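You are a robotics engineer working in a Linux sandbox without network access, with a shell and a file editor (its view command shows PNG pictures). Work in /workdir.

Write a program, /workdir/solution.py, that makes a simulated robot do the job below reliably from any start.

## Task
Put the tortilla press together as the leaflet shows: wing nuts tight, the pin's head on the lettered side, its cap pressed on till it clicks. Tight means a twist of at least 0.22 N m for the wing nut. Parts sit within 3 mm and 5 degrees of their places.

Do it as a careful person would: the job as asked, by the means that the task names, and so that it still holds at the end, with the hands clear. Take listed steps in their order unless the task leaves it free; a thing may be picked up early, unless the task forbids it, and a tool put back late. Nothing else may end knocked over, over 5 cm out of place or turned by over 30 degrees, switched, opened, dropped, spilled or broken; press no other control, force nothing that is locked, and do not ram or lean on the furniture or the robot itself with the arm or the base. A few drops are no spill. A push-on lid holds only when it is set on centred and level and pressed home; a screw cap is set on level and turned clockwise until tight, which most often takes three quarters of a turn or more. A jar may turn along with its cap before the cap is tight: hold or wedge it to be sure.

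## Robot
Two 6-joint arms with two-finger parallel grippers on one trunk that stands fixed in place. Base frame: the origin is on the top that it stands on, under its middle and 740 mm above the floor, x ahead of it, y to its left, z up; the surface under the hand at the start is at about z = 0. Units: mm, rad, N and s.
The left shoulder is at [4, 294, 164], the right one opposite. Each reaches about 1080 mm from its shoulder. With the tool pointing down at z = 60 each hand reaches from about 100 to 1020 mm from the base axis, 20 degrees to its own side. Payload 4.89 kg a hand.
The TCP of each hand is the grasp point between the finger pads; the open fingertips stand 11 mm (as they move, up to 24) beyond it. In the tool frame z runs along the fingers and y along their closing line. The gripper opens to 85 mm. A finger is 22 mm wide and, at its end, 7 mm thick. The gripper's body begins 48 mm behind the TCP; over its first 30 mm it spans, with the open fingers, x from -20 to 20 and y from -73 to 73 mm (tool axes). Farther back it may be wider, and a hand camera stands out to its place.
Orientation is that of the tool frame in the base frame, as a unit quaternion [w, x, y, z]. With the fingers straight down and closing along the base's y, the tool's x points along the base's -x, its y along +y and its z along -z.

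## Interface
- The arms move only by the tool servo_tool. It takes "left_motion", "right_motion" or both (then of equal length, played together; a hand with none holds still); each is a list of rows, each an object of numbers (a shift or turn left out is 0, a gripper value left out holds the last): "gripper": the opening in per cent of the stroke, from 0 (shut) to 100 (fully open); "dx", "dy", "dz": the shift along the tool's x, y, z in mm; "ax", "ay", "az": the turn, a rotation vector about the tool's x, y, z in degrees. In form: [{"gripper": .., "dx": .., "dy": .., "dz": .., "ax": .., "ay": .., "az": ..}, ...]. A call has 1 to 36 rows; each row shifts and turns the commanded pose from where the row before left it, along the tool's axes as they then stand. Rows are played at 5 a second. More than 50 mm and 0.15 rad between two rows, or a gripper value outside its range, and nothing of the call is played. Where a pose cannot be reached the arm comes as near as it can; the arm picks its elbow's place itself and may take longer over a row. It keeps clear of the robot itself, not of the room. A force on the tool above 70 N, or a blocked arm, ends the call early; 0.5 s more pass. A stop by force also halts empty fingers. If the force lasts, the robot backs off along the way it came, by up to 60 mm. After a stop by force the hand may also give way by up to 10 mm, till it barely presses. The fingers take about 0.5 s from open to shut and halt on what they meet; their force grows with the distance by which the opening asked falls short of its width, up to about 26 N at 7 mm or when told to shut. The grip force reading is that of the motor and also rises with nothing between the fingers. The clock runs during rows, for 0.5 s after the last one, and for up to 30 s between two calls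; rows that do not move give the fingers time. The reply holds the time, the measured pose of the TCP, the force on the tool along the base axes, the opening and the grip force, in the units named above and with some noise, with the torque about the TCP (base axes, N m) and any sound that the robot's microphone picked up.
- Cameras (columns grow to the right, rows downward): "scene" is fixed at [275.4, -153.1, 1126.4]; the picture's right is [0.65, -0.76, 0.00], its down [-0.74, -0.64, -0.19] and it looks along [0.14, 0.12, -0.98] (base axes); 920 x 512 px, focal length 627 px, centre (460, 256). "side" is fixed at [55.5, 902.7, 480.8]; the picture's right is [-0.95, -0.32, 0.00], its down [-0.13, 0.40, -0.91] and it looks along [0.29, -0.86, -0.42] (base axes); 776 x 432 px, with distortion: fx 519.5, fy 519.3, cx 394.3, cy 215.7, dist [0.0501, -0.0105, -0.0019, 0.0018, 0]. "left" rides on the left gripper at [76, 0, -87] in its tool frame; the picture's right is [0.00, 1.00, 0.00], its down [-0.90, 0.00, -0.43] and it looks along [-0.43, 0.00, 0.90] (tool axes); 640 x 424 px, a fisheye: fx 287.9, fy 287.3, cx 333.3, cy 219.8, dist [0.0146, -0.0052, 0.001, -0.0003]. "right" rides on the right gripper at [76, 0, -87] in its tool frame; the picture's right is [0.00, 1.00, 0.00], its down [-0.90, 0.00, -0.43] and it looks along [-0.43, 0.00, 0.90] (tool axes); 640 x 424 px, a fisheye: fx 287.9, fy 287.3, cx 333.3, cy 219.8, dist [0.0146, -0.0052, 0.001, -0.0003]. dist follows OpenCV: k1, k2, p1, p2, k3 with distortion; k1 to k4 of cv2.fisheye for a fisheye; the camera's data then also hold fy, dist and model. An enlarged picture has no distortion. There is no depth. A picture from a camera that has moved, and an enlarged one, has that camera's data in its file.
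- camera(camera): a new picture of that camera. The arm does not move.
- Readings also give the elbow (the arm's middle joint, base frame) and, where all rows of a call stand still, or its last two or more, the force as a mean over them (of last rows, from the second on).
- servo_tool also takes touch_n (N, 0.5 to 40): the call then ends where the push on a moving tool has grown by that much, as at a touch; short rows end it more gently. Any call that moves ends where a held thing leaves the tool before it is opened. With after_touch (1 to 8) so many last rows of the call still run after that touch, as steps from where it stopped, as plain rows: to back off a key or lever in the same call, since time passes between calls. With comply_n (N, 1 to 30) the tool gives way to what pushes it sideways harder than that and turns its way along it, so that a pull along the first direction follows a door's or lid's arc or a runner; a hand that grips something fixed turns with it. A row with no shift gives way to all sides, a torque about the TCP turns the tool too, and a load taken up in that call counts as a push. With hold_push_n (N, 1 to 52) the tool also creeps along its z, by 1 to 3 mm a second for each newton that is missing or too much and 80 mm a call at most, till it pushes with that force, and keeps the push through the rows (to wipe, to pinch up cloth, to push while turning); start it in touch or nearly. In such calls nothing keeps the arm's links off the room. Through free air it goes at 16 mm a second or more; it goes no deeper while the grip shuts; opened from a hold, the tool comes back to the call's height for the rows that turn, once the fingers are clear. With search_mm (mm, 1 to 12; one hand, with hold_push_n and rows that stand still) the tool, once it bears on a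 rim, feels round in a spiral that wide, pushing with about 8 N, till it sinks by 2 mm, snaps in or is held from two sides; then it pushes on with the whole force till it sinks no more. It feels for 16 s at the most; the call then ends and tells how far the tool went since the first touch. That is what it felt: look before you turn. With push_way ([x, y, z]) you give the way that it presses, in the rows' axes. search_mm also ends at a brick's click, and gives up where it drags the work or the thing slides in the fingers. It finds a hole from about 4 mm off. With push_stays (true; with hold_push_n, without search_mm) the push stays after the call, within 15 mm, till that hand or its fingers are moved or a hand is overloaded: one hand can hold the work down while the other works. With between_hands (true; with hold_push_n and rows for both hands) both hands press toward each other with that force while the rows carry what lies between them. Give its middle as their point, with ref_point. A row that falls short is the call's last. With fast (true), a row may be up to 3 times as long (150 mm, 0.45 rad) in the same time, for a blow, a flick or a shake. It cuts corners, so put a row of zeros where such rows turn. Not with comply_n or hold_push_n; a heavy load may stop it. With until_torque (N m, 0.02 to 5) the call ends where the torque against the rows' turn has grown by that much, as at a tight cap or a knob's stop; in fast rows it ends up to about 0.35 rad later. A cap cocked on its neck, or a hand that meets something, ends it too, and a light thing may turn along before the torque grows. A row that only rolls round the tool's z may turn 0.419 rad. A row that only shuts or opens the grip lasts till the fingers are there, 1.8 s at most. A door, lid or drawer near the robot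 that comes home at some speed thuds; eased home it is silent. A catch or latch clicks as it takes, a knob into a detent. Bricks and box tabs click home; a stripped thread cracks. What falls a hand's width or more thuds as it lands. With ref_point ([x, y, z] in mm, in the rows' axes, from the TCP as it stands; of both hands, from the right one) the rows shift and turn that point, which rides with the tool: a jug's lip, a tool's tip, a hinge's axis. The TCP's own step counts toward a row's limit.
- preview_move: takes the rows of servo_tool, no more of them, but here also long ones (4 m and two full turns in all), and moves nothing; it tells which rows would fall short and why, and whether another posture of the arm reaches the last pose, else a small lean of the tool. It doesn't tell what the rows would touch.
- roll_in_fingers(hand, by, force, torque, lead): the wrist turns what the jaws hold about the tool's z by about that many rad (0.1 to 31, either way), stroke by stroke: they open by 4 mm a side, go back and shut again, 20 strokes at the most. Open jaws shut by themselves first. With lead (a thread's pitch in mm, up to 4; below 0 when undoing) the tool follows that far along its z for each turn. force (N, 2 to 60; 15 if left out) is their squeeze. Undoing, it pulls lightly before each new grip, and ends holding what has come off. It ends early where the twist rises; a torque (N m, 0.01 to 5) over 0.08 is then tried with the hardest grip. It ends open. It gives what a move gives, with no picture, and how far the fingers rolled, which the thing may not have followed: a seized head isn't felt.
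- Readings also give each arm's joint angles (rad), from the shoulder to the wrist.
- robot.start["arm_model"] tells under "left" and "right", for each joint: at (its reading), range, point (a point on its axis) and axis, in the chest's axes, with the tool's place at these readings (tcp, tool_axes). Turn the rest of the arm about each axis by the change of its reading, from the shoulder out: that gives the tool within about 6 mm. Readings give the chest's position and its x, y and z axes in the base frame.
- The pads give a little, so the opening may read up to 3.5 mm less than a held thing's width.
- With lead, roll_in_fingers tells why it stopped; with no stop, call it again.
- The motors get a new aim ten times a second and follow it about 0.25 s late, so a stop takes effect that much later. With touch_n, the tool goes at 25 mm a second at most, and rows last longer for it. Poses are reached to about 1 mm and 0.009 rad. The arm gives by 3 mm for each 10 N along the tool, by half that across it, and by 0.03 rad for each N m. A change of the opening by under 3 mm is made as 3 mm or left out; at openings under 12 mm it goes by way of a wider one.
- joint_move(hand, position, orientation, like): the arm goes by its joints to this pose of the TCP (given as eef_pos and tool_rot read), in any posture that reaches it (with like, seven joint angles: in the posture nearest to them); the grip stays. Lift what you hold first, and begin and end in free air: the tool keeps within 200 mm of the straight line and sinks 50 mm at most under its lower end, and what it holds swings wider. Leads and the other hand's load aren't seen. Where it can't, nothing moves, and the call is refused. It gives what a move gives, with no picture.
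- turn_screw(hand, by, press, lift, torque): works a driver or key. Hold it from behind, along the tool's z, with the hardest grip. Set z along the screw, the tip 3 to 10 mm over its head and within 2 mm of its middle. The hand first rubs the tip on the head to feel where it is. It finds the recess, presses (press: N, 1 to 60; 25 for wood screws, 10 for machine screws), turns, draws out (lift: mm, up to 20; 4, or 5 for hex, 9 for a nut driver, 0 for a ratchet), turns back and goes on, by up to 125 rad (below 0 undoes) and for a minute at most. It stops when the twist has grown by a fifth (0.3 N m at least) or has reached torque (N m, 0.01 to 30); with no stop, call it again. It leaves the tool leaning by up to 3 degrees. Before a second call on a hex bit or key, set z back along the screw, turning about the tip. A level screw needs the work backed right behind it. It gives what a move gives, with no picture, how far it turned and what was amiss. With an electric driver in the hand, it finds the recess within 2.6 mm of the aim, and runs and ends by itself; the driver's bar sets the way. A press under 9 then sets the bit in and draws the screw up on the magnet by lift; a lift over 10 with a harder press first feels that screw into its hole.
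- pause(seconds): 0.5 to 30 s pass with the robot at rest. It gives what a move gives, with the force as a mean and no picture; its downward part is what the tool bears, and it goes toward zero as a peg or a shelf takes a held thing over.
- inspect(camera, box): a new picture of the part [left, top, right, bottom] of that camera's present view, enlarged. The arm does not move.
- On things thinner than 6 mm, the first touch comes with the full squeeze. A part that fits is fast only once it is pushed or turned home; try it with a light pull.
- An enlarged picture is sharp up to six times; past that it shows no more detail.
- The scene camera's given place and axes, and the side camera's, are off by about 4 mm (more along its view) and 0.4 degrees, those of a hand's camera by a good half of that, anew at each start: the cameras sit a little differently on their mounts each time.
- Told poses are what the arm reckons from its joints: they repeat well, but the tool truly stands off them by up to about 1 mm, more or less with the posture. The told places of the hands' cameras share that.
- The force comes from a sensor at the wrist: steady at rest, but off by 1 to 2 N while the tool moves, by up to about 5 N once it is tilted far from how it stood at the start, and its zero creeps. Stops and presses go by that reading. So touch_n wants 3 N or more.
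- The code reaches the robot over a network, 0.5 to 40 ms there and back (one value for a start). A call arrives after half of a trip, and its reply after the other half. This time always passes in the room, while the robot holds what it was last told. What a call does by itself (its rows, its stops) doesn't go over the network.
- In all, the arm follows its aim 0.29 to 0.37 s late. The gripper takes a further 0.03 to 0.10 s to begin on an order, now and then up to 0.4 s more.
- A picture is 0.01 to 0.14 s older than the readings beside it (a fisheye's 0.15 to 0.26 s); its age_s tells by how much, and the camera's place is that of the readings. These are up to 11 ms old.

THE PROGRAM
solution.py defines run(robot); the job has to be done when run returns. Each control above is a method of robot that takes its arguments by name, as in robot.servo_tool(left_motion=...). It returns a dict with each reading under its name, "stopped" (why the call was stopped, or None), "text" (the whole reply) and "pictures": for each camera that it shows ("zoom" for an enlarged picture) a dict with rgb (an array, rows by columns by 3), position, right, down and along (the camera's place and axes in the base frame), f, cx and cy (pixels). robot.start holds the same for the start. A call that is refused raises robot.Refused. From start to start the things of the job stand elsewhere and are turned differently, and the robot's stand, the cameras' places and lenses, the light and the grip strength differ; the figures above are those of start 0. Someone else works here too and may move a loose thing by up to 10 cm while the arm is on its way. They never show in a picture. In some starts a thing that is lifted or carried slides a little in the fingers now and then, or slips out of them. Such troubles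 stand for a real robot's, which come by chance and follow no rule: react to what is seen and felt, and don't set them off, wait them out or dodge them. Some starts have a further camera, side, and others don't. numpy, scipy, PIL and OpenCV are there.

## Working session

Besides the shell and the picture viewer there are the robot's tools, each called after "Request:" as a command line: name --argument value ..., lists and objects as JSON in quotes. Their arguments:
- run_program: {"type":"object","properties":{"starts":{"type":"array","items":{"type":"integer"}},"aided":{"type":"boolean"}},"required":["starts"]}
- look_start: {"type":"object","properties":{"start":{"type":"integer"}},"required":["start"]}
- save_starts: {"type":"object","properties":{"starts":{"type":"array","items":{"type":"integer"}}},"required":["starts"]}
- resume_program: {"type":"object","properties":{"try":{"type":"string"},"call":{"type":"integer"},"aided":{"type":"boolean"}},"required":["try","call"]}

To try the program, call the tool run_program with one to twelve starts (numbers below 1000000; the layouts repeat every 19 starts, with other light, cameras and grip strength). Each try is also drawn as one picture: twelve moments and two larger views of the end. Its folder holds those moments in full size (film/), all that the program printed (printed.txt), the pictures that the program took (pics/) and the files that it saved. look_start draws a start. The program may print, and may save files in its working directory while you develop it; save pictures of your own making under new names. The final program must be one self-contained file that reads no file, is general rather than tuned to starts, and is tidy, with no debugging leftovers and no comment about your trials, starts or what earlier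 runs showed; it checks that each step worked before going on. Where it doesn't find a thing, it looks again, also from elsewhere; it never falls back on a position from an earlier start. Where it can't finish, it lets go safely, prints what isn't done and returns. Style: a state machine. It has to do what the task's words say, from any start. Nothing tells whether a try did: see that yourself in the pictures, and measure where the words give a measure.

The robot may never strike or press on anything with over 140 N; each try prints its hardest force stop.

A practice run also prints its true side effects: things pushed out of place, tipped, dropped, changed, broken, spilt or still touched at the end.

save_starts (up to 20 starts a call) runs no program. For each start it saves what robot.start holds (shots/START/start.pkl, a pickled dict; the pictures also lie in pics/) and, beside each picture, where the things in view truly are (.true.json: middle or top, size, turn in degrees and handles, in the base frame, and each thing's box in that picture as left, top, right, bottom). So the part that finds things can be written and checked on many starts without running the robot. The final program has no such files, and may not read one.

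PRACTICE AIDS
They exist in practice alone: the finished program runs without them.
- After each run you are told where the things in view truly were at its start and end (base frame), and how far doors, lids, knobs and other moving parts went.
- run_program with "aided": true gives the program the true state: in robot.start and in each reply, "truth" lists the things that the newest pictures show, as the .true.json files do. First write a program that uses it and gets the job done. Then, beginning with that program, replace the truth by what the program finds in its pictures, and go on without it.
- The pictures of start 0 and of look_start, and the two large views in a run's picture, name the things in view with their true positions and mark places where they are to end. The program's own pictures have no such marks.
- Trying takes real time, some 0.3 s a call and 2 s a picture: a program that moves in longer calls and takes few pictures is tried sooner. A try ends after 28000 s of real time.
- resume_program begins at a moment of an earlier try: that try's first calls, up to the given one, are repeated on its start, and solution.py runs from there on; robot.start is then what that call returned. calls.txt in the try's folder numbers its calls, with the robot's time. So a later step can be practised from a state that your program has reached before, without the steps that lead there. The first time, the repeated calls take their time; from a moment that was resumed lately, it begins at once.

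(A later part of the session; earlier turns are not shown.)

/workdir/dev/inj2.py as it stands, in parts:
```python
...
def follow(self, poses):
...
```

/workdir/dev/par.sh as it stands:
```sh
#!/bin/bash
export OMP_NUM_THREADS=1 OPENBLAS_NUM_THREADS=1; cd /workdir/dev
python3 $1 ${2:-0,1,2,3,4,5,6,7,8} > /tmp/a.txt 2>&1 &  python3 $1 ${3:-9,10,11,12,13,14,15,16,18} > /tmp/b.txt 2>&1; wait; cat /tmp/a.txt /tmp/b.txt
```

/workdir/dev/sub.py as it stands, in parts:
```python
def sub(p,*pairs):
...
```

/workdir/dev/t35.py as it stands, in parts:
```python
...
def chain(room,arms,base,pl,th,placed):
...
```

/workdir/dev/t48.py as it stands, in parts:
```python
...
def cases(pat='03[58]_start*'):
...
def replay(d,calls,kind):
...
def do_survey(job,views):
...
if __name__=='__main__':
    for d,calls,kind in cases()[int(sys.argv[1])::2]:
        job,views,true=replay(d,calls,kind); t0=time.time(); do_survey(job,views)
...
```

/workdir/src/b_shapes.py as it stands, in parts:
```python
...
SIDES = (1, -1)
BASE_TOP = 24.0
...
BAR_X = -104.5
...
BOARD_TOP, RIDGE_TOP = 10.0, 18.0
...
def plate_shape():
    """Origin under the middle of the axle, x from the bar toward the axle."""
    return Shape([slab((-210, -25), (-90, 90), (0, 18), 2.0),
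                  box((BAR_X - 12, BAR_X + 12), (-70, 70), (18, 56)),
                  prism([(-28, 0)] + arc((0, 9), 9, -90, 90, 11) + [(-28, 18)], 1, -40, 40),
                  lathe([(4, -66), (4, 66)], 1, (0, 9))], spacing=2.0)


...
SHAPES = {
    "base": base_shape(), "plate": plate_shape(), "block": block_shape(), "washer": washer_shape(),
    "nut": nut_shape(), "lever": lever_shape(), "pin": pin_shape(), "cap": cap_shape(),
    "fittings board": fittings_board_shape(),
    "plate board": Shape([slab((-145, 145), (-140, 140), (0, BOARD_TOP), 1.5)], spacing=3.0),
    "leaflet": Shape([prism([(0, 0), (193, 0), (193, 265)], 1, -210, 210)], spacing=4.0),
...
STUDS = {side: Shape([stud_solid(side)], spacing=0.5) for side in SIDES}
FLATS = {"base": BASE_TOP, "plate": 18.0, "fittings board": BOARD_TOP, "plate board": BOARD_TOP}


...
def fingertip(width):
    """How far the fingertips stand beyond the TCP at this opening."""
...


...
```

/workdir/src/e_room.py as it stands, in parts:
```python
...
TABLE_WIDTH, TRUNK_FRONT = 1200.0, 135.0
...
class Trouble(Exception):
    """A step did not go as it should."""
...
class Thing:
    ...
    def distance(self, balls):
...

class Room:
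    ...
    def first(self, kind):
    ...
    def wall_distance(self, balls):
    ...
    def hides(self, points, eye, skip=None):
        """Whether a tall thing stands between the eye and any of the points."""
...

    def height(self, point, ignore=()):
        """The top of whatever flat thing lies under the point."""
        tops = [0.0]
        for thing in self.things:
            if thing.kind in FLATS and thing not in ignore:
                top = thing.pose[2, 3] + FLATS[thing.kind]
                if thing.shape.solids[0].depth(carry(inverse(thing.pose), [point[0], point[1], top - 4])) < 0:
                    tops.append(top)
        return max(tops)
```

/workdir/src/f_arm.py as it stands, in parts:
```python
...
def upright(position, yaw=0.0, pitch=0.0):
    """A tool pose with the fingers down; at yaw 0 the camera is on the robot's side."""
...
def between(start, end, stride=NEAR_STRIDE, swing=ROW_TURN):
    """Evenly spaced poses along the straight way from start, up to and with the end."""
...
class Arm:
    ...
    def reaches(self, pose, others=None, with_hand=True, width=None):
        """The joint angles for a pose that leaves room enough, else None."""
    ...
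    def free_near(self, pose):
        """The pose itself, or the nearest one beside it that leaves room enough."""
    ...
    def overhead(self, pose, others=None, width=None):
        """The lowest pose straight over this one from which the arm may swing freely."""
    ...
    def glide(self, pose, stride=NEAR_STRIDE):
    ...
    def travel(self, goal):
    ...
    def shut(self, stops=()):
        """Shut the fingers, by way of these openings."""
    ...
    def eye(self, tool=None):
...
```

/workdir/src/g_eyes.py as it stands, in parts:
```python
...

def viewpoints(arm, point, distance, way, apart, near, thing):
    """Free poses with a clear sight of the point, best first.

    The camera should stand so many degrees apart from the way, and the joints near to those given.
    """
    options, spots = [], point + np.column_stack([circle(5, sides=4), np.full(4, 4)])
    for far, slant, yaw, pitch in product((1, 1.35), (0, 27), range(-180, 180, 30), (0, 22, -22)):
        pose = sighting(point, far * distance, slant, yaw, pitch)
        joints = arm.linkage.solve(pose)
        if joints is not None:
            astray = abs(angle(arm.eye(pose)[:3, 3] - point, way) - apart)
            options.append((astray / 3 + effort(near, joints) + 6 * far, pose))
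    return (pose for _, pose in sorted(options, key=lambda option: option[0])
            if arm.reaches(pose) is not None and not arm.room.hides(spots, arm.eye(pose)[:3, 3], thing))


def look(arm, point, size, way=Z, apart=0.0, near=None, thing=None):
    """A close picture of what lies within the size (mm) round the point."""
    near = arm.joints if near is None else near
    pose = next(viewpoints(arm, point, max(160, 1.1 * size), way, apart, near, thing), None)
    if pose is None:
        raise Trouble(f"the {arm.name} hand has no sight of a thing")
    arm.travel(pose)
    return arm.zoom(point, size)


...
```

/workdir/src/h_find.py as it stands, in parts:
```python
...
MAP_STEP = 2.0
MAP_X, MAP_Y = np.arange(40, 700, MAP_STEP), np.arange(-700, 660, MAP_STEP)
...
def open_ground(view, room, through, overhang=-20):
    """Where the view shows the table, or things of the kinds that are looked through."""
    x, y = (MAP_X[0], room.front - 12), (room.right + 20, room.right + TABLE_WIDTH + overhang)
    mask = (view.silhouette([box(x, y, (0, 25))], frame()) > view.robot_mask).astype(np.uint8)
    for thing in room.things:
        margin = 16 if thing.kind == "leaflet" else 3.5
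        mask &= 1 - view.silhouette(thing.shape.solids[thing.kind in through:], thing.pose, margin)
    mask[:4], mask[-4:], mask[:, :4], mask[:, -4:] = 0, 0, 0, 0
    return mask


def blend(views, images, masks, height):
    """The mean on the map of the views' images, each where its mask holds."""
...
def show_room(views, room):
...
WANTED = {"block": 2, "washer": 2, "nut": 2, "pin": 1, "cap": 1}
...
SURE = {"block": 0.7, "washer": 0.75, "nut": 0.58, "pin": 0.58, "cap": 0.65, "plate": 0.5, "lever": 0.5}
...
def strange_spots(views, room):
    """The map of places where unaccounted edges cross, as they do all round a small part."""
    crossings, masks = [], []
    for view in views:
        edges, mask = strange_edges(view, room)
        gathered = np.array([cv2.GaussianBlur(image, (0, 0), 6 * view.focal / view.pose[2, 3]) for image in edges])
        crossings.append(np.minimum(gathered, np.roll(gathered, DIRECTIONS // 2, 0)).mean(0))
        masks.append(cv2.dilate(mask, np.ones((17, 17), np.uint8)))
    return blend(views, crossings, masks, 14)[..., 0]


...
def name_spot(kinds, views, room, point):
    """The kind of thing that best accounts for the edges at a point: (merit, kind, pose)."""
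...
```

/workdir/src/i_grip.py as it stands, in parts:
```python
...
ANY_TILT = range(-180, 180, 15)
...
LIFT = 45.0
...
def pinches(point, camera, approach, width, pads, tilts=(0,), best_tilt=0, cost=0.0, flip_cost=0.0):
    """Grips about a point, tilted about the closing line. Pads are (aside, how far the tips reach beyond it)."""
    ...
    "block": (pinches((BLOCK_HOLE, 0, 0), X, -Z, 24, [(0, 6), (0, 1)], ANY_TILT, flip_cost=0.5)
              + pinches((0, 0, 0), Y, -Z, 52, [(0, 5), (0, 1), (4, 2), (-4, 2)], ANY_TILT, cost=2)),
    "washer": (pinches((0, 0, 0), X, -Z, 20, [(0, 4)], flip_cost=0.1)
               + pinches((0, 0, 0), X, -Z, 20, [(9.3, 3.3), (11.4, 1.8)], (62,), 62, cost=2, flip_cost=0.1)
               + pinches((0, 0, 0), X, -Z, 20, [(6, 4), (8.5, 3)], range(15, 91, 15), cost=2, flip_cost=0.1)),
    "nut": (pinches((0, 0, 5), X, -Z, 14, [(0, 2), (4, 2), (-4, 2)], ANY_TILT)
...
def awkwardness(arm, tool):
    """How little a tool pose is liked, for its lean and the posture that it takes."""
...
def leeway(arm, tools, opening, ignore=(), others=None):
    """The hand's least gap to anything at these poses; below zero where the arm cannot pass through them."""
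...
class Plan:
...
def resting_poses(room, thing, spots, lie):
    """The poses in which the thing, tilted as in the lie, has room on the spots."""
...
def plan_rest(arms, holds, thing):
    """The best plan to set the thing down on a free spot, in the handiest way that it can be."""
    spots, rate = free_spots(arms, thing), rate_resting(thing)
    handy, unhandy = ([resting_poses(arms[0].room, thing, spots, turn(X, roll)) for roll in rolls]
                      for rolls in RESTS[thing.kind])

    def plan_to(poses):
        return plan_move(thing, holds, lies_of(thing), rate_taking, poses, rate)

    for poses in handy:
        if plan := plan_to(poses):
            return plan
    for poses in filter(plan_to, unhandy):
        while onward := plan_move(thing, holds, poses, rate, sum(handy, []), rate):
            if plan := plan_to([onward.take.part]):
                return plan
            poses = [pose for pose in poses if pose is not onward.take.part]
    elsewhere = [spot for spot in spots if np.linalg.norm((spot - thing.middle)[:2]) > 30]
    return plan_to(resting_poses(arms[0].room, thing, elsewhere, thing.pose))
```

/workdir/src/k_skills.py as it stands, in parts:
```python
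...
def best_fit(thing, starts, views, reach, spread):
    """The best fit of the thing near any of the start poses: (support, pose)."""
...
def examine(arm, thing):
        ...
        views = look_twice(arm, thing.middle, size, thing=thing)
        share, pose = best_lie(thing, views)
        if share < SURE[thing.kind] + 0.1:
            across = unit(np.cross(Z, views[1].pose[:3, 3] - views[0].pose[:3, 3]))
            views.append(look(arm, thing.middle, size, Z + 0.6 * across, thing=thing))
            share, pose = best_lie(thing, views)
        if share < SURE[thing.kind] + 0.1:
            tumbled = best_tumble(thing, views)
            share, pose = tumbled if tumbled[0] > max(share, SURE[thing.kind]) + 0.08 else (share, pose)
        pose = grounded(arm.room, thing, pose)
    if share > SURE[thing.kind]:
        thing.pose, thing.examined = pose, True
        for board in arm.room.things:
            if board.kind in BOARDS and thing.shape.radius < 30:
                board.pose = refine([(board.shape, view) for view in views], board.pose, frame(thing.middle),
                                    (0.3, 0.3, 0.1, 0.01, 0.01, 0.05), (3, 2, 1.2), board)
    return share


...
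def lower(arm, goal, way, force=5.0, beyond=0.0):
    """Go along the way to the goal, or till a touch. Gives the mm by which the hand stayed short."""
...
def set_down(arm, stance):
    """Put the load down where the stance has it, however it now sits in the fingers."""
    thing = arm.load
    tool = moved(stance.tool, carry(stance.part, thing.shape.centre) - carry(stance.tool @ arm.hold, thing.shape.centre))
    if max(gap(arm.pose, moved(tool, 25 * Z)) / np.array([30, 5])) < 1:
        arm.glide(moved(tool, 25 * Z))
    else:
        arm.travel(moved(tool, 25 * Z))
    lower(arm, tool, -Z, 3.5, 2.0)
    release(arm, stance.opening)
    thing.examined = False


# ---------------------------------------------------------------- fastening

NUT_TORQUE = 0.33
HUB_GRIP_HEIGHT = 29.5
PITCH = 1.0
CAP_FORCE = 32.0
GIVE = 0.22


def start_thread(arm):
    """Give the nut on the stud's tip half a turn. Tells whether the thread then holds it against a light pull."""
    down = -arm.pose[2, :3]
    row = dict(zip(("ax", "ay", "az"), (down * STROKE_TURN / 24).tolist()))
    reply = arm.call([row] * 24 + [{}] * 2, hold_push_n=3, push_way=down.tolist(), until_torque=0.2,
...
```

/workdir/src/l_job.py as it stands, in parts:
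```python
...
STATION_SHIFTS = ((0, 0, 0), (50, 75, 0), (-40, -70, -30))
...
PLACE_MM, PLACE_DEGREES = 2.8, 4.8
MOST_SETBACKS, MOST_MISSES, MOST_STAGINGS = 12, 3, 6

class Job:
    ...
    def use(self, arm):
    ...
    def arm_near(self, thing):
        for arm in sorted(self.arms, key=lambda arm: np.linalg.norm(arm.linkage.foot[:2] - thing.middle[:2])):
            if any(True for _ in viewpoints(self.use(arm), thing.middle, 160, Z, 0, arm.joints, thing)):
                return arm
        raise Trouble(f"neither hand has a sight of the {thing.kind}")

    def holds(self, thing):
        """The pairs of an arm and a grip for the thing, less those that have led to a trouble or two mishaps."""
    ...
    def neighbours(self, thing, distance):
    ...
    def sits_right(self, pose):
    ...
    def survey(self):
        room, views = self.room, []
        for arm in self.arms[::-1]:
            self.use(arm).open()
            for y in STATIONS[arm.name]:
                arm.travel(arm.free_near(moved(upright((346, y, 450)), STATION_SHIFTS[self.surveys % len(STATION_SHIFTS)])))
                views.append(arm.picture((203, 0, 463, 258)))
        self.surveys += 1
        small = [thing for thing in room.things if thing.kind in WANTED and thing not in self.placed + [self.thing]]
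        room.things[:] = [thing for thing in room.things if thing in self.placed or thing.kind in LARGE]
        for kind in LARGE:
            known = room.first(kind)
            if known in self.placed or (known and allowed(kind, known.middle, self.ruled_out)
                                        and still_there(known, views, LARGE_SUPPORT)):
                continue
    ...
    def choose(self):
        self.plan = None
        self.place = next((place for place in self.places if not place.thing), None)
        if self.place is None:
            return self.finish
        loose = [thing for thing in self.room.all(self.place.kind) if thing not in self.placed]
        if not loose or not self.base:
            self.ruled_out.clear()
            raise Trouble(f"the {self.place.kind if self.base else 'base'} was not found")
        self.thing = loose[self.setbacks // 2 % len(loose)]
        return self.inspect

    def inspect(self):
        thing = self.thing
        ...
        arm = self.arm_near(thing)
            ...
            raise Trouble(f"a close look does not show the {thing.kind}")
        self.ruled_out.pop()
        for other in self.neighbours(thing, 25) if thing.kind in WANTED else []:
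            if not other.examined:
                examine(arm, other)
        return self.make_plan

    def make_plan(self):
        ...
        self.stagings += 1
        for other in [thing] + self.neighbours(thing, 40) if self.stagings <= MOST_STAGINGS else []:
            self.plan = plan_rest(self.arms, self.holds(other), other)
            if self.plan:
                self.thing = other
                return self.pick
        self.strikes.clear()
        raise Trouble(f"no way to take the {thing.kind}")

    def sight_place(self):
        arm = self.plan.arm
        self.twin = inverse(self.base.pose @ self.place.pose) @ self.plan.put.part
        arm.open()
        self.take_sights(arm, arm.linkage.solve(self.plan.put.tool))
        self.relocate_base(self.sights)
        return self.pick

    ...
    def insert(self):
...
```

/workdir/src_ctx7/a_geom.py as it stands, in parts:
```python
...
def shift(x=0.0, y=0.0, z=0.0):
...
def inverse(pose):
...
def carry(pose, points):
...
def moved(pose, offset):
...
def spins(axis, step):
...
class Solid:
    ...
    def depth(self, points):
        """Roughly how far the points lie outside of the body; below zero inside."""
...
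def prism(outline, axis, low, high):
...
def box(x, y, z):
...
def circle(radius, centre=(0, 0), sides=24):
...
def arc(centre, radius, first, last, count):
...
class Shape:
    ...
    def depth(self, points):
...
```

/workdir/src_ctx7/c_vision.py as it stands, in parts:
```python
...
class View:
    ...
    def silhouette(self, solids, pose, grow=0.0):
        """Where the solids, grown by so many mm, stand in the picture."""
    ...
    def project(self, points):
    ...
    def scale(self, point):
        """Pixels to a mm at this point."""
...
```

```bash
cd /workdir; cp -r src src_ctx9a; sed -n 95,218p src/a_geom.py
```

```text
        """Roughly how far the points lie outside of the body; below zero inside."""
        return (points @ self.normals.T - self.levels).max(-1)

    def hides(self, points, eye, margin):
        """Which points the body, grown by the margin, hides from the eye."""
        hidden = np.zeros(len(points), bool)
        rays = points - eye
        near = np.linalg.norm(np.cross(self.centre - eye, unit(rays)), axis=1) < self.radius + margin + 1
        speed = rays[near] @ self.normals.T
        reach = (self.levels + margin - self.normals @ eye) / np.where(np.abs(speed) < 1e-9, 1e-9, speed)
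        enter = np.where(speed <= -1e-9, reach, 0).max(1)
        leave = np.where(speed > -1e-9, reach, 1).min(1)
        hidden[near] = enter < np.minimum(leave, 1)
        return hidden


def lift_outline(outline, axis, level):
    return np.insert(np.asarray(outline, float), axis, level, axis=1)


def prism(outline, axis, low, high):
    return Solid([lift_outline(outline, axis, level) for level in (low, high)])


def box(x, y, z):
    return prism([(x[0], y[0]), (x[1], y[0]), (x[1], y[1]), (x[0], y[1])], 2, *z)


def circle(radius, centre=(0, 0), sides=24):
    turns = np.arange(sides) * 2 * np.pi / sides
    return np.column_stack([np.cos(turns), np.sin(turns)]) * radius + centre


def lathe(profile, axis=2, centre=(0, 0)):
    return Solid([lift_outline(circle(radius, centre), axis, level) for radius, level in profile])


def rim(radius, axis, level, facing, centre=(0, 0)):
    """The edges of a round hole in a face."""
    ring = lift_outline(circle(radius, centre), axis, level)
    normal = np.tile(np.eye(3)[axis] * facing, (len(ring), 1))
    return np.stack([ring, np.roll(ring, -1, 0), normal, normal], 1)


def slab(x, y, z, radius):
    """A box with rounded edges."""
    quarter = np.radians([0, 22.5, 45, 67.5, 90])
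    hubs = [(x[1] - radius, y[1] - radius), (x[0] + radius, y[1] - radius),
            (x[0] + radius, y[0] + radius), (x[1] - radius, y[0] + radius)]

    def ring(bulge, level):
        return [(a + bulge * np.cos(t + k * np.pi / 2), b + bulge * np.sin(t + k * np.pi / 2), level)
                for k, (a, b) in enumerate(hubs) for t in quarter]

    profile = [(radius * np.sin(t), radius * (1 - np.cos(t))) for t in np.radians([11, 34, 56, 79])]
    return Solid([ring(bulge, z[0] + rise) for bulge, rise in profile]
                 + [ring(bulge, z[1] - rise) for bulge, rise in profile[::-1]])


def arc(centre, radius, first, last, count):
    turns = np.radians(np.linspace(first, last, count))
    return list(np.column_stack([np.cos(turns), np.sin(turns)]) * radius + centre)


class Shape:
    """A rigid thing made of convex solids, with points spread along its edges."""

    def __init__(self, solids, holes=(), spacing=1.0):
        self.solids = solids
        edges = np.concatenate([solid.edges for solid in solids] + list(holes))
        spans = edges[:, 1] - edges[:, 0]
        lengths = np.linalg.norm(spans, axis=1)
        counts = np.maximum(1, np.round(lengths / spacing)).astype(int)
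        index = np.repeat(np.arange(len(edges)), counts)
        share = np.concatenate([(np.arange(count) + 0.5) / count for count in counts])
        points = edges[index, 0] + spans[index] * share[:, None]
        one, two = edges[index, 2], edges[index, 3]
        bend = np.sum(one * two, 1)
        crease = bend < np.cos(np.radians(28))
        seam = np.zeros(len(points), bool)
        for a, b in ((one, two), (two, one)):
            seam |= (self.depth(points + 0.3 * a - 0.1 * b) < 0) & (self.depth(points + 0.3 * a + 0.1 * b) >= 0)
        keep = ~(crease & seam) & (self.depth(points) > -0.2)
        self.points, self.one, self.two = points[keep], one[keep], two[keep]
        self.tangents = unit(spans)[index][keep]
        self.weights = (lengths / counts)[index][keep]
        self.crease = (crease | (bend > 1 - 1e-9))[keep]
        self.corners = np.vstack([solid.corners for solid in solids])
        self.centre = (self.corners.min(0) + self.corners.max(0)) / 2
        self.half = np.ptp(self.corners, axis=0) / 2
        self.radius = np.linalg.norm(self.corners - self.centre, axis=1).max()
        _, first = np.unique(np.round(self.points / (3 * spacing)), axis=0, return_index=True)
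        self.skin = self.points[first]

    def depth(self, points):
        return np.min([solid.depth(points) for solid in self.solids], 0)

    def distance(self, points, radii=0.0):
        """The least gap to balls round these points; exact only where it is small."""
        gaps = (np.abs(points - self.centre) - self.half).max(1) - radii
        near = gaps < 16
        if near.any():
            gaps[near] = np.maximum(gaps[near], self.depth(points[near]) - np.broadcast_to(radii, gaps.shape)[near])
        return float(gaps.min())

    @cached_property
    def balls(self):
        """A few balls that cover the edges: rows of a middle and a radius."""
        cells = np.unique(np.round((self.skin - self.centre) / 28), axis=0, return_inverse=True)[1].ravel()
        groups = [self.skin[cells == cell] for cell in range(cells.max() + 1)]
        return np.array([np.append(group.mean(0), np.linalg.norm(group - group.mean(0), axis=1).max())
                         for group in groups])

    def outline(self, eye):
        """Indices of the edge points that can be seen from the eye."""
        rays = eye - self.points
        one, two = np.sum(rays * self.one, 1) > 0, np.sum(rays * self.two, 1) > 0
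        index = np.flatnonzero((one != two) | (self.crease & one))
        return index[~self.hides(self.points[index], eye, -0.15)]

    def hides(self, points, eye, margin):
        if not (np.linalg.norm(np.cross(self.centre - eye, unit(points - eye)), axis=1) < self.radius + 2).any():
            return np.zeros(len(points), bool)
        return np.any([solid.hides(points, eye, margin) for solid in self.solids], 0)
```

```bash
cd /workdir; cat > /tmp/e.py <<'EOF'
import sys; sys.path.insert(0,'dev')
from sub import sub
sub('src/b_shapes.py',('''                  box((BAR_X - 12, BAR_X + 12), (-70, 70), (18, 56)),
                  prism([(-28, 0)] + arc((0, 9), 9, -90, 90, 11) + [(-28, 18)], 1, -40, 40),
''','''                  prism([(-28, 0)] + arc((0, 9), 9, -90, 90, 11) + [(-28, 18)], 1, -40, 40),
                  box((BAR_X - 12, BAR_X + 12), (-70, 70), (18, 56)),
'''),('''FLATS = {"base": BASE_TOP, "plate": 18.0, "fittings board": BOARD_TOP, "plate board": BOARD_TOP}
''','''# The things that others may lie on, with the number of their first solids that have a level top.
FLATS = {"base": 1, "plate": 2, "fittings board": 1, "plate board": 1}
'''))
sub('src/e_room.py',('''    def height(self, point, ignore=()):
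        """The top of whatever flat thing lies under the point."""
        tops = [0.0]
        for thing in self.things:
            if thing.kind in FLATS and thing not in ignore:
                top = thing.pose[2, 3] + FLATS[thing.kind]
                if thing.shape.solids[0].depth(carry(inverse(thing.pose), [point[0], point[1], top - 4])) < 0:
                    tops.append(top)
        return max(tops)
''','''    def floors(self, ignore=()):
        """The four corners of each level top that a part may lie on."""
        boxes = [(thing.pose, solid.corners.min(0), solid.corners.max(0)) for thing in self.things
                 if thing not in ignore for solid in thing.shape.solids[:FLATS.get(thing.kind, 0)]]
        return [carry(pose, [(x0, y0, top), (x1, y0, top), (x1, y1, top), (x0, y1, top)])
                for pose, (x0, y0, _), (x1, y1, top) in boxes]

    def height(self, point, ignore=()):
        """The top of whatever flat thing lies under the point."""
        return max((floor[:, 2].mean() for floor in self.floors(ignore) if cv2.pointPolygonTest(
            floor[:, :2].astype(np.float32), (float(point[0]), float(point[1])), False) > 0), default=0.0)
'''))
sub('src/h_find.py',('''        mask &= 1 - view.silhouette(thing.shape.solids[thing.kind in through:], thing.pose, margin)
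''','''        first = FLATS[thing.kind] if thing.kind in through else 0
        mask &= 1 - view.silhouette(thing.shape.solids[first:], thing.pose, margin)
'''),('''    for thing in room.things:
        if thing.kind in FLATS:
            for corner in carry(thing.pose, thing.shape.solids[0].corners[2::5]):
                cv2.circle(mask, view.project(corner).astype(int), round(7 * view.scale(corner)), 0, -1)
''','''    for corner in np.reshape(room.floors(), (-1, 3)):
        cv2.circle(mask, view.project(corner).astype(int), round(7.5 * view.scale(corner)), 0, -1)
'''),('''    return blend(views, crossings, masks, 14)[..., 0]
''','''    heights = np.full((len(MAP_X), len(MAP_Y)), 14.0)
    for floor in sorted(room.floors(), key=lambda floor: floor[0, 2]):
        cells = np.round((floor[:, :2] - (MAP_X[0], MAP_Y[0])) / MAP_STEP).astype(np.int32)
        cv2.fillConvexPoly(heights, cells[:, ::-1].copy(), floor[0, 2] + 7)
    return blend(views, crossings, masks, heights)[..., 0]
'''))
sub('src/g_eyes.py',('''def viewpoints(arm, point, distance, way, apart, near, thing):
    """Free poses with a clear sight of the point, best first.

    The camera should stand so many degrees apart from the way, and the joints near to those given.
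    """
''','''def viewpoint(arm, point, distance, way, apart, near, thing):
    """The best free pose to see the point from, with a clear sight where there is one; or None.

    The camera should stand so many degrees apart from the way, and the joints near to those given.
    """
'''),('''    return (pose for _, pose in sorted(options, key=lambda option: option[0])
            if arm.reaches(pose) is not None and not arm.room.hides(spots, arm.eye(pose)[:3, 3], thing))
''','''    poses = [pose for _, pose in sorted(options, key=lambda option: option[0])]
    clear = (pose for pose in poses if not arm.room.hides(spots, arm.eye(pose)[:3, 3], thing))
    return next((pose for pose in chain(clear, poses) if arm.reaches(pose) is not None), None)
'''),('''    pose = next(viewpoints(arm, point, max(160, 1.1 * size), way, apart, near, thing), None)
''','''    pose = viewpoint(arm, point, max(160, 1.1 * size), way, apart, near, thing)
'''))
sub('src/i_grip.py',('''(-4, 2)], ANY_TILT, cost=2)),
''','''(-4, 2)], ANY_TILT, cost=2)
              + [grip for side in SIDES for grip in pinches((6, 0, 0), X, side * Y, 24, [(0, 4), (0, -2)],
                                                            range(-45, 46, 15), cost=5)]),
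'''),('''    return plan_to(resting_poses(arms[0].room, thing, elsewhere, thing.pose))
''','''    return plan_to(resting_poses(arms[0].room, thing, elsewhere, thing.pose))


def plan_drag(arms, thing):
    """How shut fingertips can draw a small thing into the open: an arm and its first and last pose, or None."""
    room, skin = arms[0].room, carry(thing.pose, thing.shape.skin)
    top, bottom = skin[skin[:, 2] > skin[:, 2].max() - 1].mean(0), skin[:, 2].min()
    others = [other for other in room.things if other is not thing]
    standing = np.vstack([carry(other.pose, other.shape.skin) for other in others])

    def merit(offset):
        end = thing.middle + offset
        around = np.linalg.norm((standing[standing[:, 2] > bottom + 4] - end)[:, :2], axis=1).min()
        walls = room.wall_distance(np.array([[*end, 60]]))
        return min(around, walls, end[0] - TRUNK_FRONT, 60) - np.linalg.norm(offset) / 6

    offsets = [np.append(spot, 0) for far in (20, 40, 70, 110) for spot in circle(far, sides=36)]
    for offset in sorted(offsets, key=merit, reverse=True):
        steps = np.linspace(0, 1, int(np.linalg.norm(offset) / 12) + 2)[:, None] * offset
        swept = np.vstack([skin + step + 1.5 * Z for step in steps[1:]])
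        if min(other.shape.distance(carry(inverse(other.pose), swept)) for other in others) < -0.5:
            continue
        tools = [(arm, upright(top, yaw) @ shift(0, aside, -fingertip(0)))
                 for arm in arms for yaw in range(0, 360, 30) for aside in (0, 7, -7)]
        for cost, arm, tool in sorted(((awkwardness(*entry), *entry) for entry in tools), key=lambda entry: entry[0]):
            path = [moved(tool, step) for step in (LIFT * Z, *steps, offset + LIFT * Z)]
            if cost < 6 and leeway(arm, path, 0, [thing]) > 1 and arm.overhead(path[0], width=0) is not None:
                return arm, tool, path[-2]
    return None
'''))
sub('src/k_skills.py',('''            share, pose = tumbled if tumbled[0] > max(share, SURE[thing.kind]) + 0.08 else (share, pose)
''','''            share, pose = tumbled if tumbled[0] > max(share, SURE[thing.kind]) + 0.08 else (share, pose)
        if thing.kind == "block":
            alike = [pose @ flip @ roll for flip in spins(Z, 180) for roll in spins(X, 90)]
            share, pose = best_fit(thing, alike, views, (0, 0, 0), (3, 3, 3, 10, 10, 10))
'''),('''    thing.examined = False

''','''    thing.examined = False


def drag(thing, arm, first, last):
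    """Press lightly on the thing with shut fingertips and draw it along."""
    offset = last[:3, 3] - first[:3, 3]
    arm.shut()
    arm.travel(moved(first, 15 * Z))
    if abs(lower(arm, first, -Z, 3.5, 3.0)) > 5:
        raise Trouble(f"the fingers met something on their way to the {thing.kind}")
    pressing = moved(arm.pose, -2 * Z)
    arm.follow([pressing] * 2 + between(pressing, moved(pressing, offset), 5) + [moved(pressing, offset)] * 2)
    arm.glide(moved(arm.pose, LIFT * Z))
    thing.pose, thing.examined = moved(thing.pose, offset), False

'''))
sub('src/l_job.py',('''MOST_STAGINGS = 12, 3, 6''','''MOST_STAGINGS = 12, 3, 8'''),
('''            if any(True for _ in viewpoints(self.use(arm), thing.middle, 160, Z, 0, arm.joints, thing)):
''','''            if viewpoint(self.use(arm), thing.middle, 160, Z, 0, arm.joints, thing) is not None:
'''),
('''        room, views = self.room, []
''','''        room, views = self.room, []
        # A further survey looks from other spots.
        shifts = islice(cycle(STATION_SHIFTS if self.surveys else STATION_SHIFTS[:1]), self.surveys, None)
'''),
('''                arm.travel(arm.free_near(moved(upright((346, y, 450)), STATION_SHIFTS[self.surveys % len(STATION_SHIFTS)])))
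''','''                arm.travel(arm.free_near(moved(upright((346, y, 450)), next(shifts))))
'''),
('''        self.thing = loose[self.setbacks // 2 % len(loose)]
''','''        loose = [thing for thing in loose if self.room.height(thing.middle, [thing]) > BASE_TOP - 5] or loose
        self.thing = loose[self.setbacks // 2 % len(loose)]
'''),
('''        self.ruled_out.pop()
''','''        self.ruled_out.pop()
        if thing.kind not in ("nut", "cap") and self.sits_right(thing.pose):
            return self.tick_off
'''),
('''        for other in [thing] + self.neighbours(thing, 40) if self.stagings <= MOST_STAGINGS else []:
            self.plan = plan_rest(self.arms, self.holds(other), other)
            if self.plan:
                self.thing = other
                return self.pick
        self.strikes.clear()
        raise Trouble(f"no way to take the {thing.kind}")
''','''        for other in [thing] + self.neighbours(thing, 40) if self.stagings <= MOST_STAGINGS else []:
            self.plan = plan_rest(self.arms, self.holds(other), other)
            if self.plan:
                self.thing = other
                return self.pick
        return self.draw_out

    def draw_out(self):
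        self.strikes.clear()
        way = self.thing.kind in WANTED and self.stagings <= MOST_STAGINGS and plan_drag(self.arms, self.thing)
        if not way:
            raise Trouble(f"no way to take the {self.thing.kind}")
        drag(self.thing, *way)
        return self.choose
'''))
EOF
python3 /tmp/e.py; head -24 src/a_geom.py; grep -n 'FLATS' src/*.py dev/*.py | cut -c1-140
```

```text
from collections import Counter
from functools import cached_property, lru_cache
from itertools import islice, product

import cv2
import numpy as np
from scipy.sparse.csgraph import dijkstra
from scipy.spatial.transform import Rotation

# ---------------------------------------------------------------- geometry

X, Y, Z = np.eye(3)


def unit(v):
    v = np.asarray(v, float)
    return v / np.maximum(np.linalg.norm(v, axis=-1, keepdims=True), 1e-12)


def frame(position=(0, 0, 0), rotation=np.eye(3)):
    pose = np.eye(4)
    pose[:3, :3], pose[:3, 3] = rotation, position
    return pose

src/b_shapes.py:103:FLATS = {"base": 1, "plate": 2, "fittings board": 1, "plate board": 1}
src/e_room.py:76:                 if thing not in ignore for solid in thing.shape.solids[:FLATS.get(thing.kind, 0)]]
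src/h_find.py:41:        first = FLATS[thing.kind] if thing.kind in through else 0
src/h_find.py:136:    masks = [open_ground(view, room, FLATS if fallen else BOARDS, 40) for view in views]
src/h_find.py:205:    mask = open_ground(view, room, FLATS)
```

```bash
cd /workdir; sed -i 's/^from itertools import islice, product/from itertools import chain, cycle, islice, product/' src/a_geom.py; cd dev; export OMP_NUM_THREADS=1 OPENBLAS_NUM_THREADS=1; sed -i 's/^    for d,calls,kind in cases()\[int(sys.argv\[1\])::2\]:/    for d,calls,kind in [c for c in cases(os.environ.get("PAT","03[58]_start*")) if c[2] in os.environ.get("KINDS","block nut washer pin cap")][int(sys.argv[1])::2]:/' t48.py; ./par.sh t48.py 0 1 | sort | awk '{print}' | cut -c1-170; grep -l "find_small\|do_survey" t*.py
```

```text
035_start1008 230 nut [([446.0, -343.0, 20.0], 0)] miss [3.]  1s
035_start1008 476 pin [([394.0, -306.0, 21.0], 90)] miss [2.]  2s
035_start1009 352 nut [([471.0, -361.0, 8.0], 89)] miss [5.]  1s
035_start1009 391 nut [([471.0, -361.0, 8.0], 89)] miss [1.]  1s
035_start1012 358 nut [([125.0, 51.0, 10.0], 0)] miss [1.]  1s
035_start1012 572 cap [([462.0, -169.0, 19.0], 0)] miss [5.]  1s
035_start1014 283 nut [([235.0, -243.0, 10.0], 0), ([470.0, -225.0, 20.0], 0)] miss [1. 1.]  1s
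035_start1014 437 nut [([336.0, 198.0, 60.0], 0), ([498.0, 175.0, 10.0], 0)] miss [146.  41.] <<< [[476.0, 161.0, 42.0]] 2s
035_start1014 464 nut [([195.0, 0.0, 10.0], 0)] miss [2.]  1s
035_start1016 563 cap [([254.0, -321.0, 19.0], 0)] miss [2.]  1s
035_start1017 251 washer [([398.0, -180.0, 19.0], 0)] miss [1.]  1s
035_start1022 492 pin [([149.0, 138.0, 8.0], 95)] miss [7.]  2s
035_start1023 177 block [([512.0, -307.0, 16.0], 60)] miss [3.]  1s
035_start1023 212 block [([446.0, -181.0, 22.0], 90)] miss [1.]  2s
035_start1025 145 block [([359.0, -64.0, 49.0], 66), ([455.0, -60.0, 36.0], 0)] miss [15. 92.] <<< [[363.0, -66.0, 35.0]] 2s
035_start1025 163 block [([359.0, -64.0, 49.0], 66)] miss [6.]  1s
038_start1026 158 washer [([444.0, -115.0, 1.0], 0)] miss [2.]  1s
038_start1027 174 block [([317.0, -228.0, 22.0], 0)] miss [2.]  2s
038_start1027 309 nut [([420.0, -222.0, 17.0], 90)] miss [1.]  1s
038_start1028 525 cap [([496.0, 191.0, 10.0], 90)] miss [8.]  1s
038_start1029 103 block [([385.0, -131.0, 54.0], 90)] miss [245.] <<< [[280.0, -500.0, 13.0], [432.0, 109.0, 41.0]] 2s
038_start1029 242 block [([385.0, -131.0, 54.0], 90)] miss [1.]  2s
038_start1031 132 block [([312.0, -129.0, 19.0], 89)] miss [330.] <<< [[392.0, 191.0, 43.0]] 5s
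038_start1031 144 block [([312.0, -129.0, 19.0], 89)] miss [3.]  2s
038_start1038 252 nut [([472.0, -282.0, 10.0], 0)] miss [2.]  1s
038_start1038 373 nut [([390.0, -196.0, 20.0], 0)] miss [4.]  1s
038_start1038 616 cap [([619.0, -310.0, 10.0], 90)] miss [8.]  1s
038_start1039 668 nut [([387.0, -110.0, 6.0], 114)] miss [10.] <<< [[383.0, -116.0, 13.0]] 3s
038_start1041 526 nut [([313.0, -150.0, 34.0], 0), ([402.0, -138.0, 60.0], 0)] miss [ 2. 93.] <<< [[314.0, -150.0, 33.0]] 1s
038_start1042 634 pin [([213.0, 104.0, 8.0], 95)] miss [2.]  2s
038_start1044 133 block [([275.0, -160.0, 22.0], 0)] miss [2.]  2s
038_start1044 240 washer [([278.0, -30.0, 1.0], 180)] miss [2.]  1s
038_start1044 280 washer [([278.0, -30.0, 1.0], 180)] miss [0.]  1s
t48.py
```

```bash
cd /workdir/dev; export OMP_NUM_THREADS=1 OPENBLAS_NUM_THREADS=1; cat > t50.py <<'EOF'
import t48,lib
from t48 import *
def probe(views,room,ruled_out):
    show_room(views,room); spots=strange_spots(views,room); out=[]
    for k in range(8):
        _,val,_,cell=cv2.minMaxLoc(spots); cv2.circle(spots,cell,8,0,-1)
        point=np.array([MAP_X[cell[1]],MAP_Y[cell[0]],0]); point[2]=room.height(point)+9
        merit,kind,pose=name_spot([KINDNOW],views,room,point)
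        d=min(np.linalg.norm((carry(pose,SHAPES[kind].centre)-e[1])[:2]) for e in TRUE)
        out.append(f"{'*' if d<13 else ''}{val*100:.1f}/{merit:.2f}{'p' if point[2]>25 else ''}")
    print(NAME,' '.join(out),flush=True)
lib.find_small=probe
for d,calls,kind in [c for c in cases(os.environ.get("PAT","03[58]_start*")) if c[2] in WANTED][int(sys.argv[1])::2]:
    job,views,TRUE=replay(d,calls,kind); KINDNOW=kind; NAME=f'{d[9:]} {calls[0]} {kind}'; do_survey(job,views)
EOF
./par.sh t50.py 0 1 | sort
```

```text
1008 230 nut *16.1/0.62 11.5/0.17 9.6/0.22 *9.1/0.56 *8.5/0.52 6.4/0.25p 6.3/0.23p 5.8/0.16p
1008 476 pin *12.8/0.61 *9.6/0.58 *8.0/0.60 7.5/0.00 7.3/0.11p 6.5/0.00p 6.4/0.10p 5.4/0.41p
1009 352 nut *15.3/0.54 12.5/0.28 *12.0/0.52 *10.3/0.44 10.3/0.00p 8.7/0.29p 8.4/0.16 7.6/0.10p
1009 391 nut 10.6/0.28p 9.9/0.06p 8.4/0.04 8.2/0.23 6.7/0.03p 6.4/0.00 *6.3/0.00 5.7/0.12
1012 358 nut 10.5/0.17p 8.5/0.29p 6.9/0.10p 6.7/0.08p 5.9/0.15p 5.6/0.70 5.2/0.16p 5.2/0.18
1012 572 cap *21.0/0.58 12.1/0.12p 8.7/0.15p 8.1/0.07p *7.3/0.60 6.6/0.11p *6.5/0.59 6.4/0.07p
1014 283 nut 8.2/0.14p 7.6/0.25p 6.9/0.34p 6.8/0.15p 6.5/0.16p *5.0/0.02 4.8/0.20p 4.7/0.08p
1014 437 nut 10.8/0.21p 10.5/0.08p 9.8/0.39p 9.5/0.36p *7.7/0.48 *6.4/0.11 6.4/0.19p *6.4/0.53
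1014 464 nut *21.4/0.65 *15.3/0.63 12.8/0.11p 8.9/0.22p 7.5/0.21p 7.1/0.06p *7.0/0.65 6.2/0.15p
1016 563 cap *18.7/0.70 16.1/0.11p 11.6/0.25p 10.9/0.28p 9.4/0.13p 7.5/0.15p 7.4/0.10p 7.1/0.32p
1017 251 washer 12.7/0.29 8.7/0.40p 7.3/0.25p 7.3/0.11p 5.8/0.14p 5.4/0.25 5.3/0.29 5.1/0.18
1022 492 pin *19.2/0.52 *14.0/0.55 9.0/0.00p *8.6/0.55 8.4/0.27p 8.0/0.22p 6.1/0.15 6.1/0.00p
1023 177 block *15.6/0.61 *13.4/0.58 12.6/0.52 *12.5/0.62 *9.4/0.62 *8.7/0.31 8.6/0.15p 8.3/0.50p
1023 212 block *18.4/0.77 *16.0/0.77 13.3/0.13 *11.5/0.66 9.9/0.45p 9.4/0.38p 9.0/0.41p *9.0/0.79
1025 145 block *15.6/0.42p *14.8/0.42p *13.0/0.62p *12.9/0.59p 9.8/0.32 *9.0/0.46p 8.6/0.12p *8.4/0.55p
1025 163 block 11.0/0.48p 10.9/0.09 8.1/0.04p *8.0/0.40p 6.8/0.34p 6.5/0.13p 6.0/0.14p 5.9/0.32p
1026 158 washer *16.8/0.61 14.0/0.06p 10.8/0.28 9.6/0.22 *8.7/0.59 7.9/0.00p 6.2/0.06p 5.2/0.24
1027 174 block *15.2/0.70 *11.5/0.69 *11.3/0.68 *9.4/0.67 8.7/0.20p 8.2/0.33 *7.3/0.67 6.7/0.07p
1027 309 nut *20.9/0.57 *12.6/0.56 9.2/0.18 *8.6/0.56 7.7/0.32 7.4/0.33 6.6/0.17p 6.2/0.37
1028 525 cap *21.0/0.55 *15.1/0.45p *11.8/0.51 10.1/0.28p 10.1/0.09p *7.5/0.59 *7.4/0.45 7.2/0.32p
1029 103 block 12.0/0.31p 11.3/0.00 8.8/0.27p 7.5/0.28p *7.3/0.36p 6.7/0.50p 6.4/0.16 *6.3/0.52p
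1029 242 block *9.4/0.55p 7.9/0.36p 6.8/0.14p 6.8/0.31p 6.2/0.08p *6.1/0.59p 5.8/0.17 5.7/0.49p
1031 132 block 18.9/0.25 12.8/0.10 12.1/0.30p 9.0/0.07 6.1/0.07p 5.7/0.33p 5.4/0.00p 4.8/0.17
1031 144 block *15.6/0.73 13.4/0.32 *12.9/0.74 *12.1/0.77 11.5/0.29 *10.8/0.55 *9.1/0.66 *8.7/0.57
1038 252 nut *15.9/0.46 *11.4/0.55 10.7/0.34 9.6/0.09p *7.5/0.51 *5.9/0.34 5.5/0.31 5.4/0.29p
1038 373 nut *14.9/0.47 *12.0/0.45 *10.0/0.45 8.8/0.15p 8.0/0.17p 6.5/0.02p 5.9/0.16p 5.1/0.09p
1038 616 cap *24.2/0.52 *14.9/0.56 *12.1/0.51 11.4/0.20p *7.8/0.47 *7.7/0.53 7.1/0.08p 6.8/0.05p
1039 668 nut *19.2/0.31 *13.8/0.29 *9.9/0.29 *8.5/0.26 7.6/0.24p 7.4/0.24p 7.1/0.28p 7.1/0.20
1041 526 nut *14.1/0.42p 12.8/0.11 *11.3/0.30 *10.5/0.25p 7.8/0.31 *7.5/0.19p 5.8/0.17p 5.2/0.21p
1042 634 pin *22.7/0.72 *11.6/0.73 11.5/0.25 *9.7/0.67 9.6/0.48p 8.1/0.00p 7.7/0.06p 6.4/0.00p
1044 133 block *14.8/0.77 12.2/0.33p *11.5/0.85 *10.5/0.76 10.1/0.39p *10.1/0.77 7.4/0.04p *7.3/0.75
1044 240 washer *15.6/0.92 12.6/0.00 10.6/0.33p 8.6/0.10p 7.4/0.11p 5.4/0.00 5.4/0.17p 5.0/0.17
1044 280 washer 10.5/0.26p 6.9/0.08p 6.7/0.00 6.4/0.11p 5.4/0.16 5.3/0.26 5.0/0.15 5.0/0.23p
```

```bash
cd /workdir; wc -l src/*.py; ls dev; ls runs | tail -30
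```

```text
   218 src/a_geom.py
   154 src/b_shapes.py
   224 src/c_vision.py
    87 src/d_kin.py
    83 src/e_room.py
   281 src/f_arm.py
    60 src/g_eyes.py
   295 src/h_find.py
   275 src/i_grip.py
    98 src/j_places.py
   305 src/k_skills.py
   402 src/l_job.py
  2482 total
brief.sh
build.sh
calls.py
e1.py
e2.py
ex1.py
ex2.py
ex3.py
ex4.py
ex_base.py
fake.py
harness.py
inj.py
inj2.py
lib.py
m1.py
m2.py
m3.py
m4.py
m5.py
m6.py
m7.py
meas.py
mk.py
mont.py
near.py
par.pkl
par.sh
par2.pkl
show.py
sub.py
t1.py
t10.py
t11.py
t12.py
t13.py
t14.py
t15.py
t16.py
t17.py
t18.py
t19.py
t2.py
t20.py
t21.py
t22.py
t23.py
t24.py
t25.py
t26.py
t27.py
t28.py
t29.py
t3.py
t30.py
t31.py
t32.py
t33.py
t34.py
t35.py
t36.py
t37.py
t38.py
t39.py
t4.py
t40.py
t41.py
t42.py
t43.py
t44.py
t45.py
t46.py
t47.py
t48.py
t49.py
t5.py
t50.py
t6.py
t7.py
t8.py
t9.py
truth.py
w.sh
x1.py
x2.py
x3.py
x4.py
x5.py
034_start46
034_start47
034_start49
034_start50
034_start52
035_start1008
035_start1009
035_start1010
035_start1012
035_start1014
035_start1016
035_start1017
035_start1022
035_start1023
035_start1025
036_start0
037_start0
038_start1026
038_start1027
038_start1028
038_start1029
038_start1031
038_start1038
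038_start1039
038_start1041
038_start1042
038_start1044
039_start1026
040_start1026
041_start1026
```

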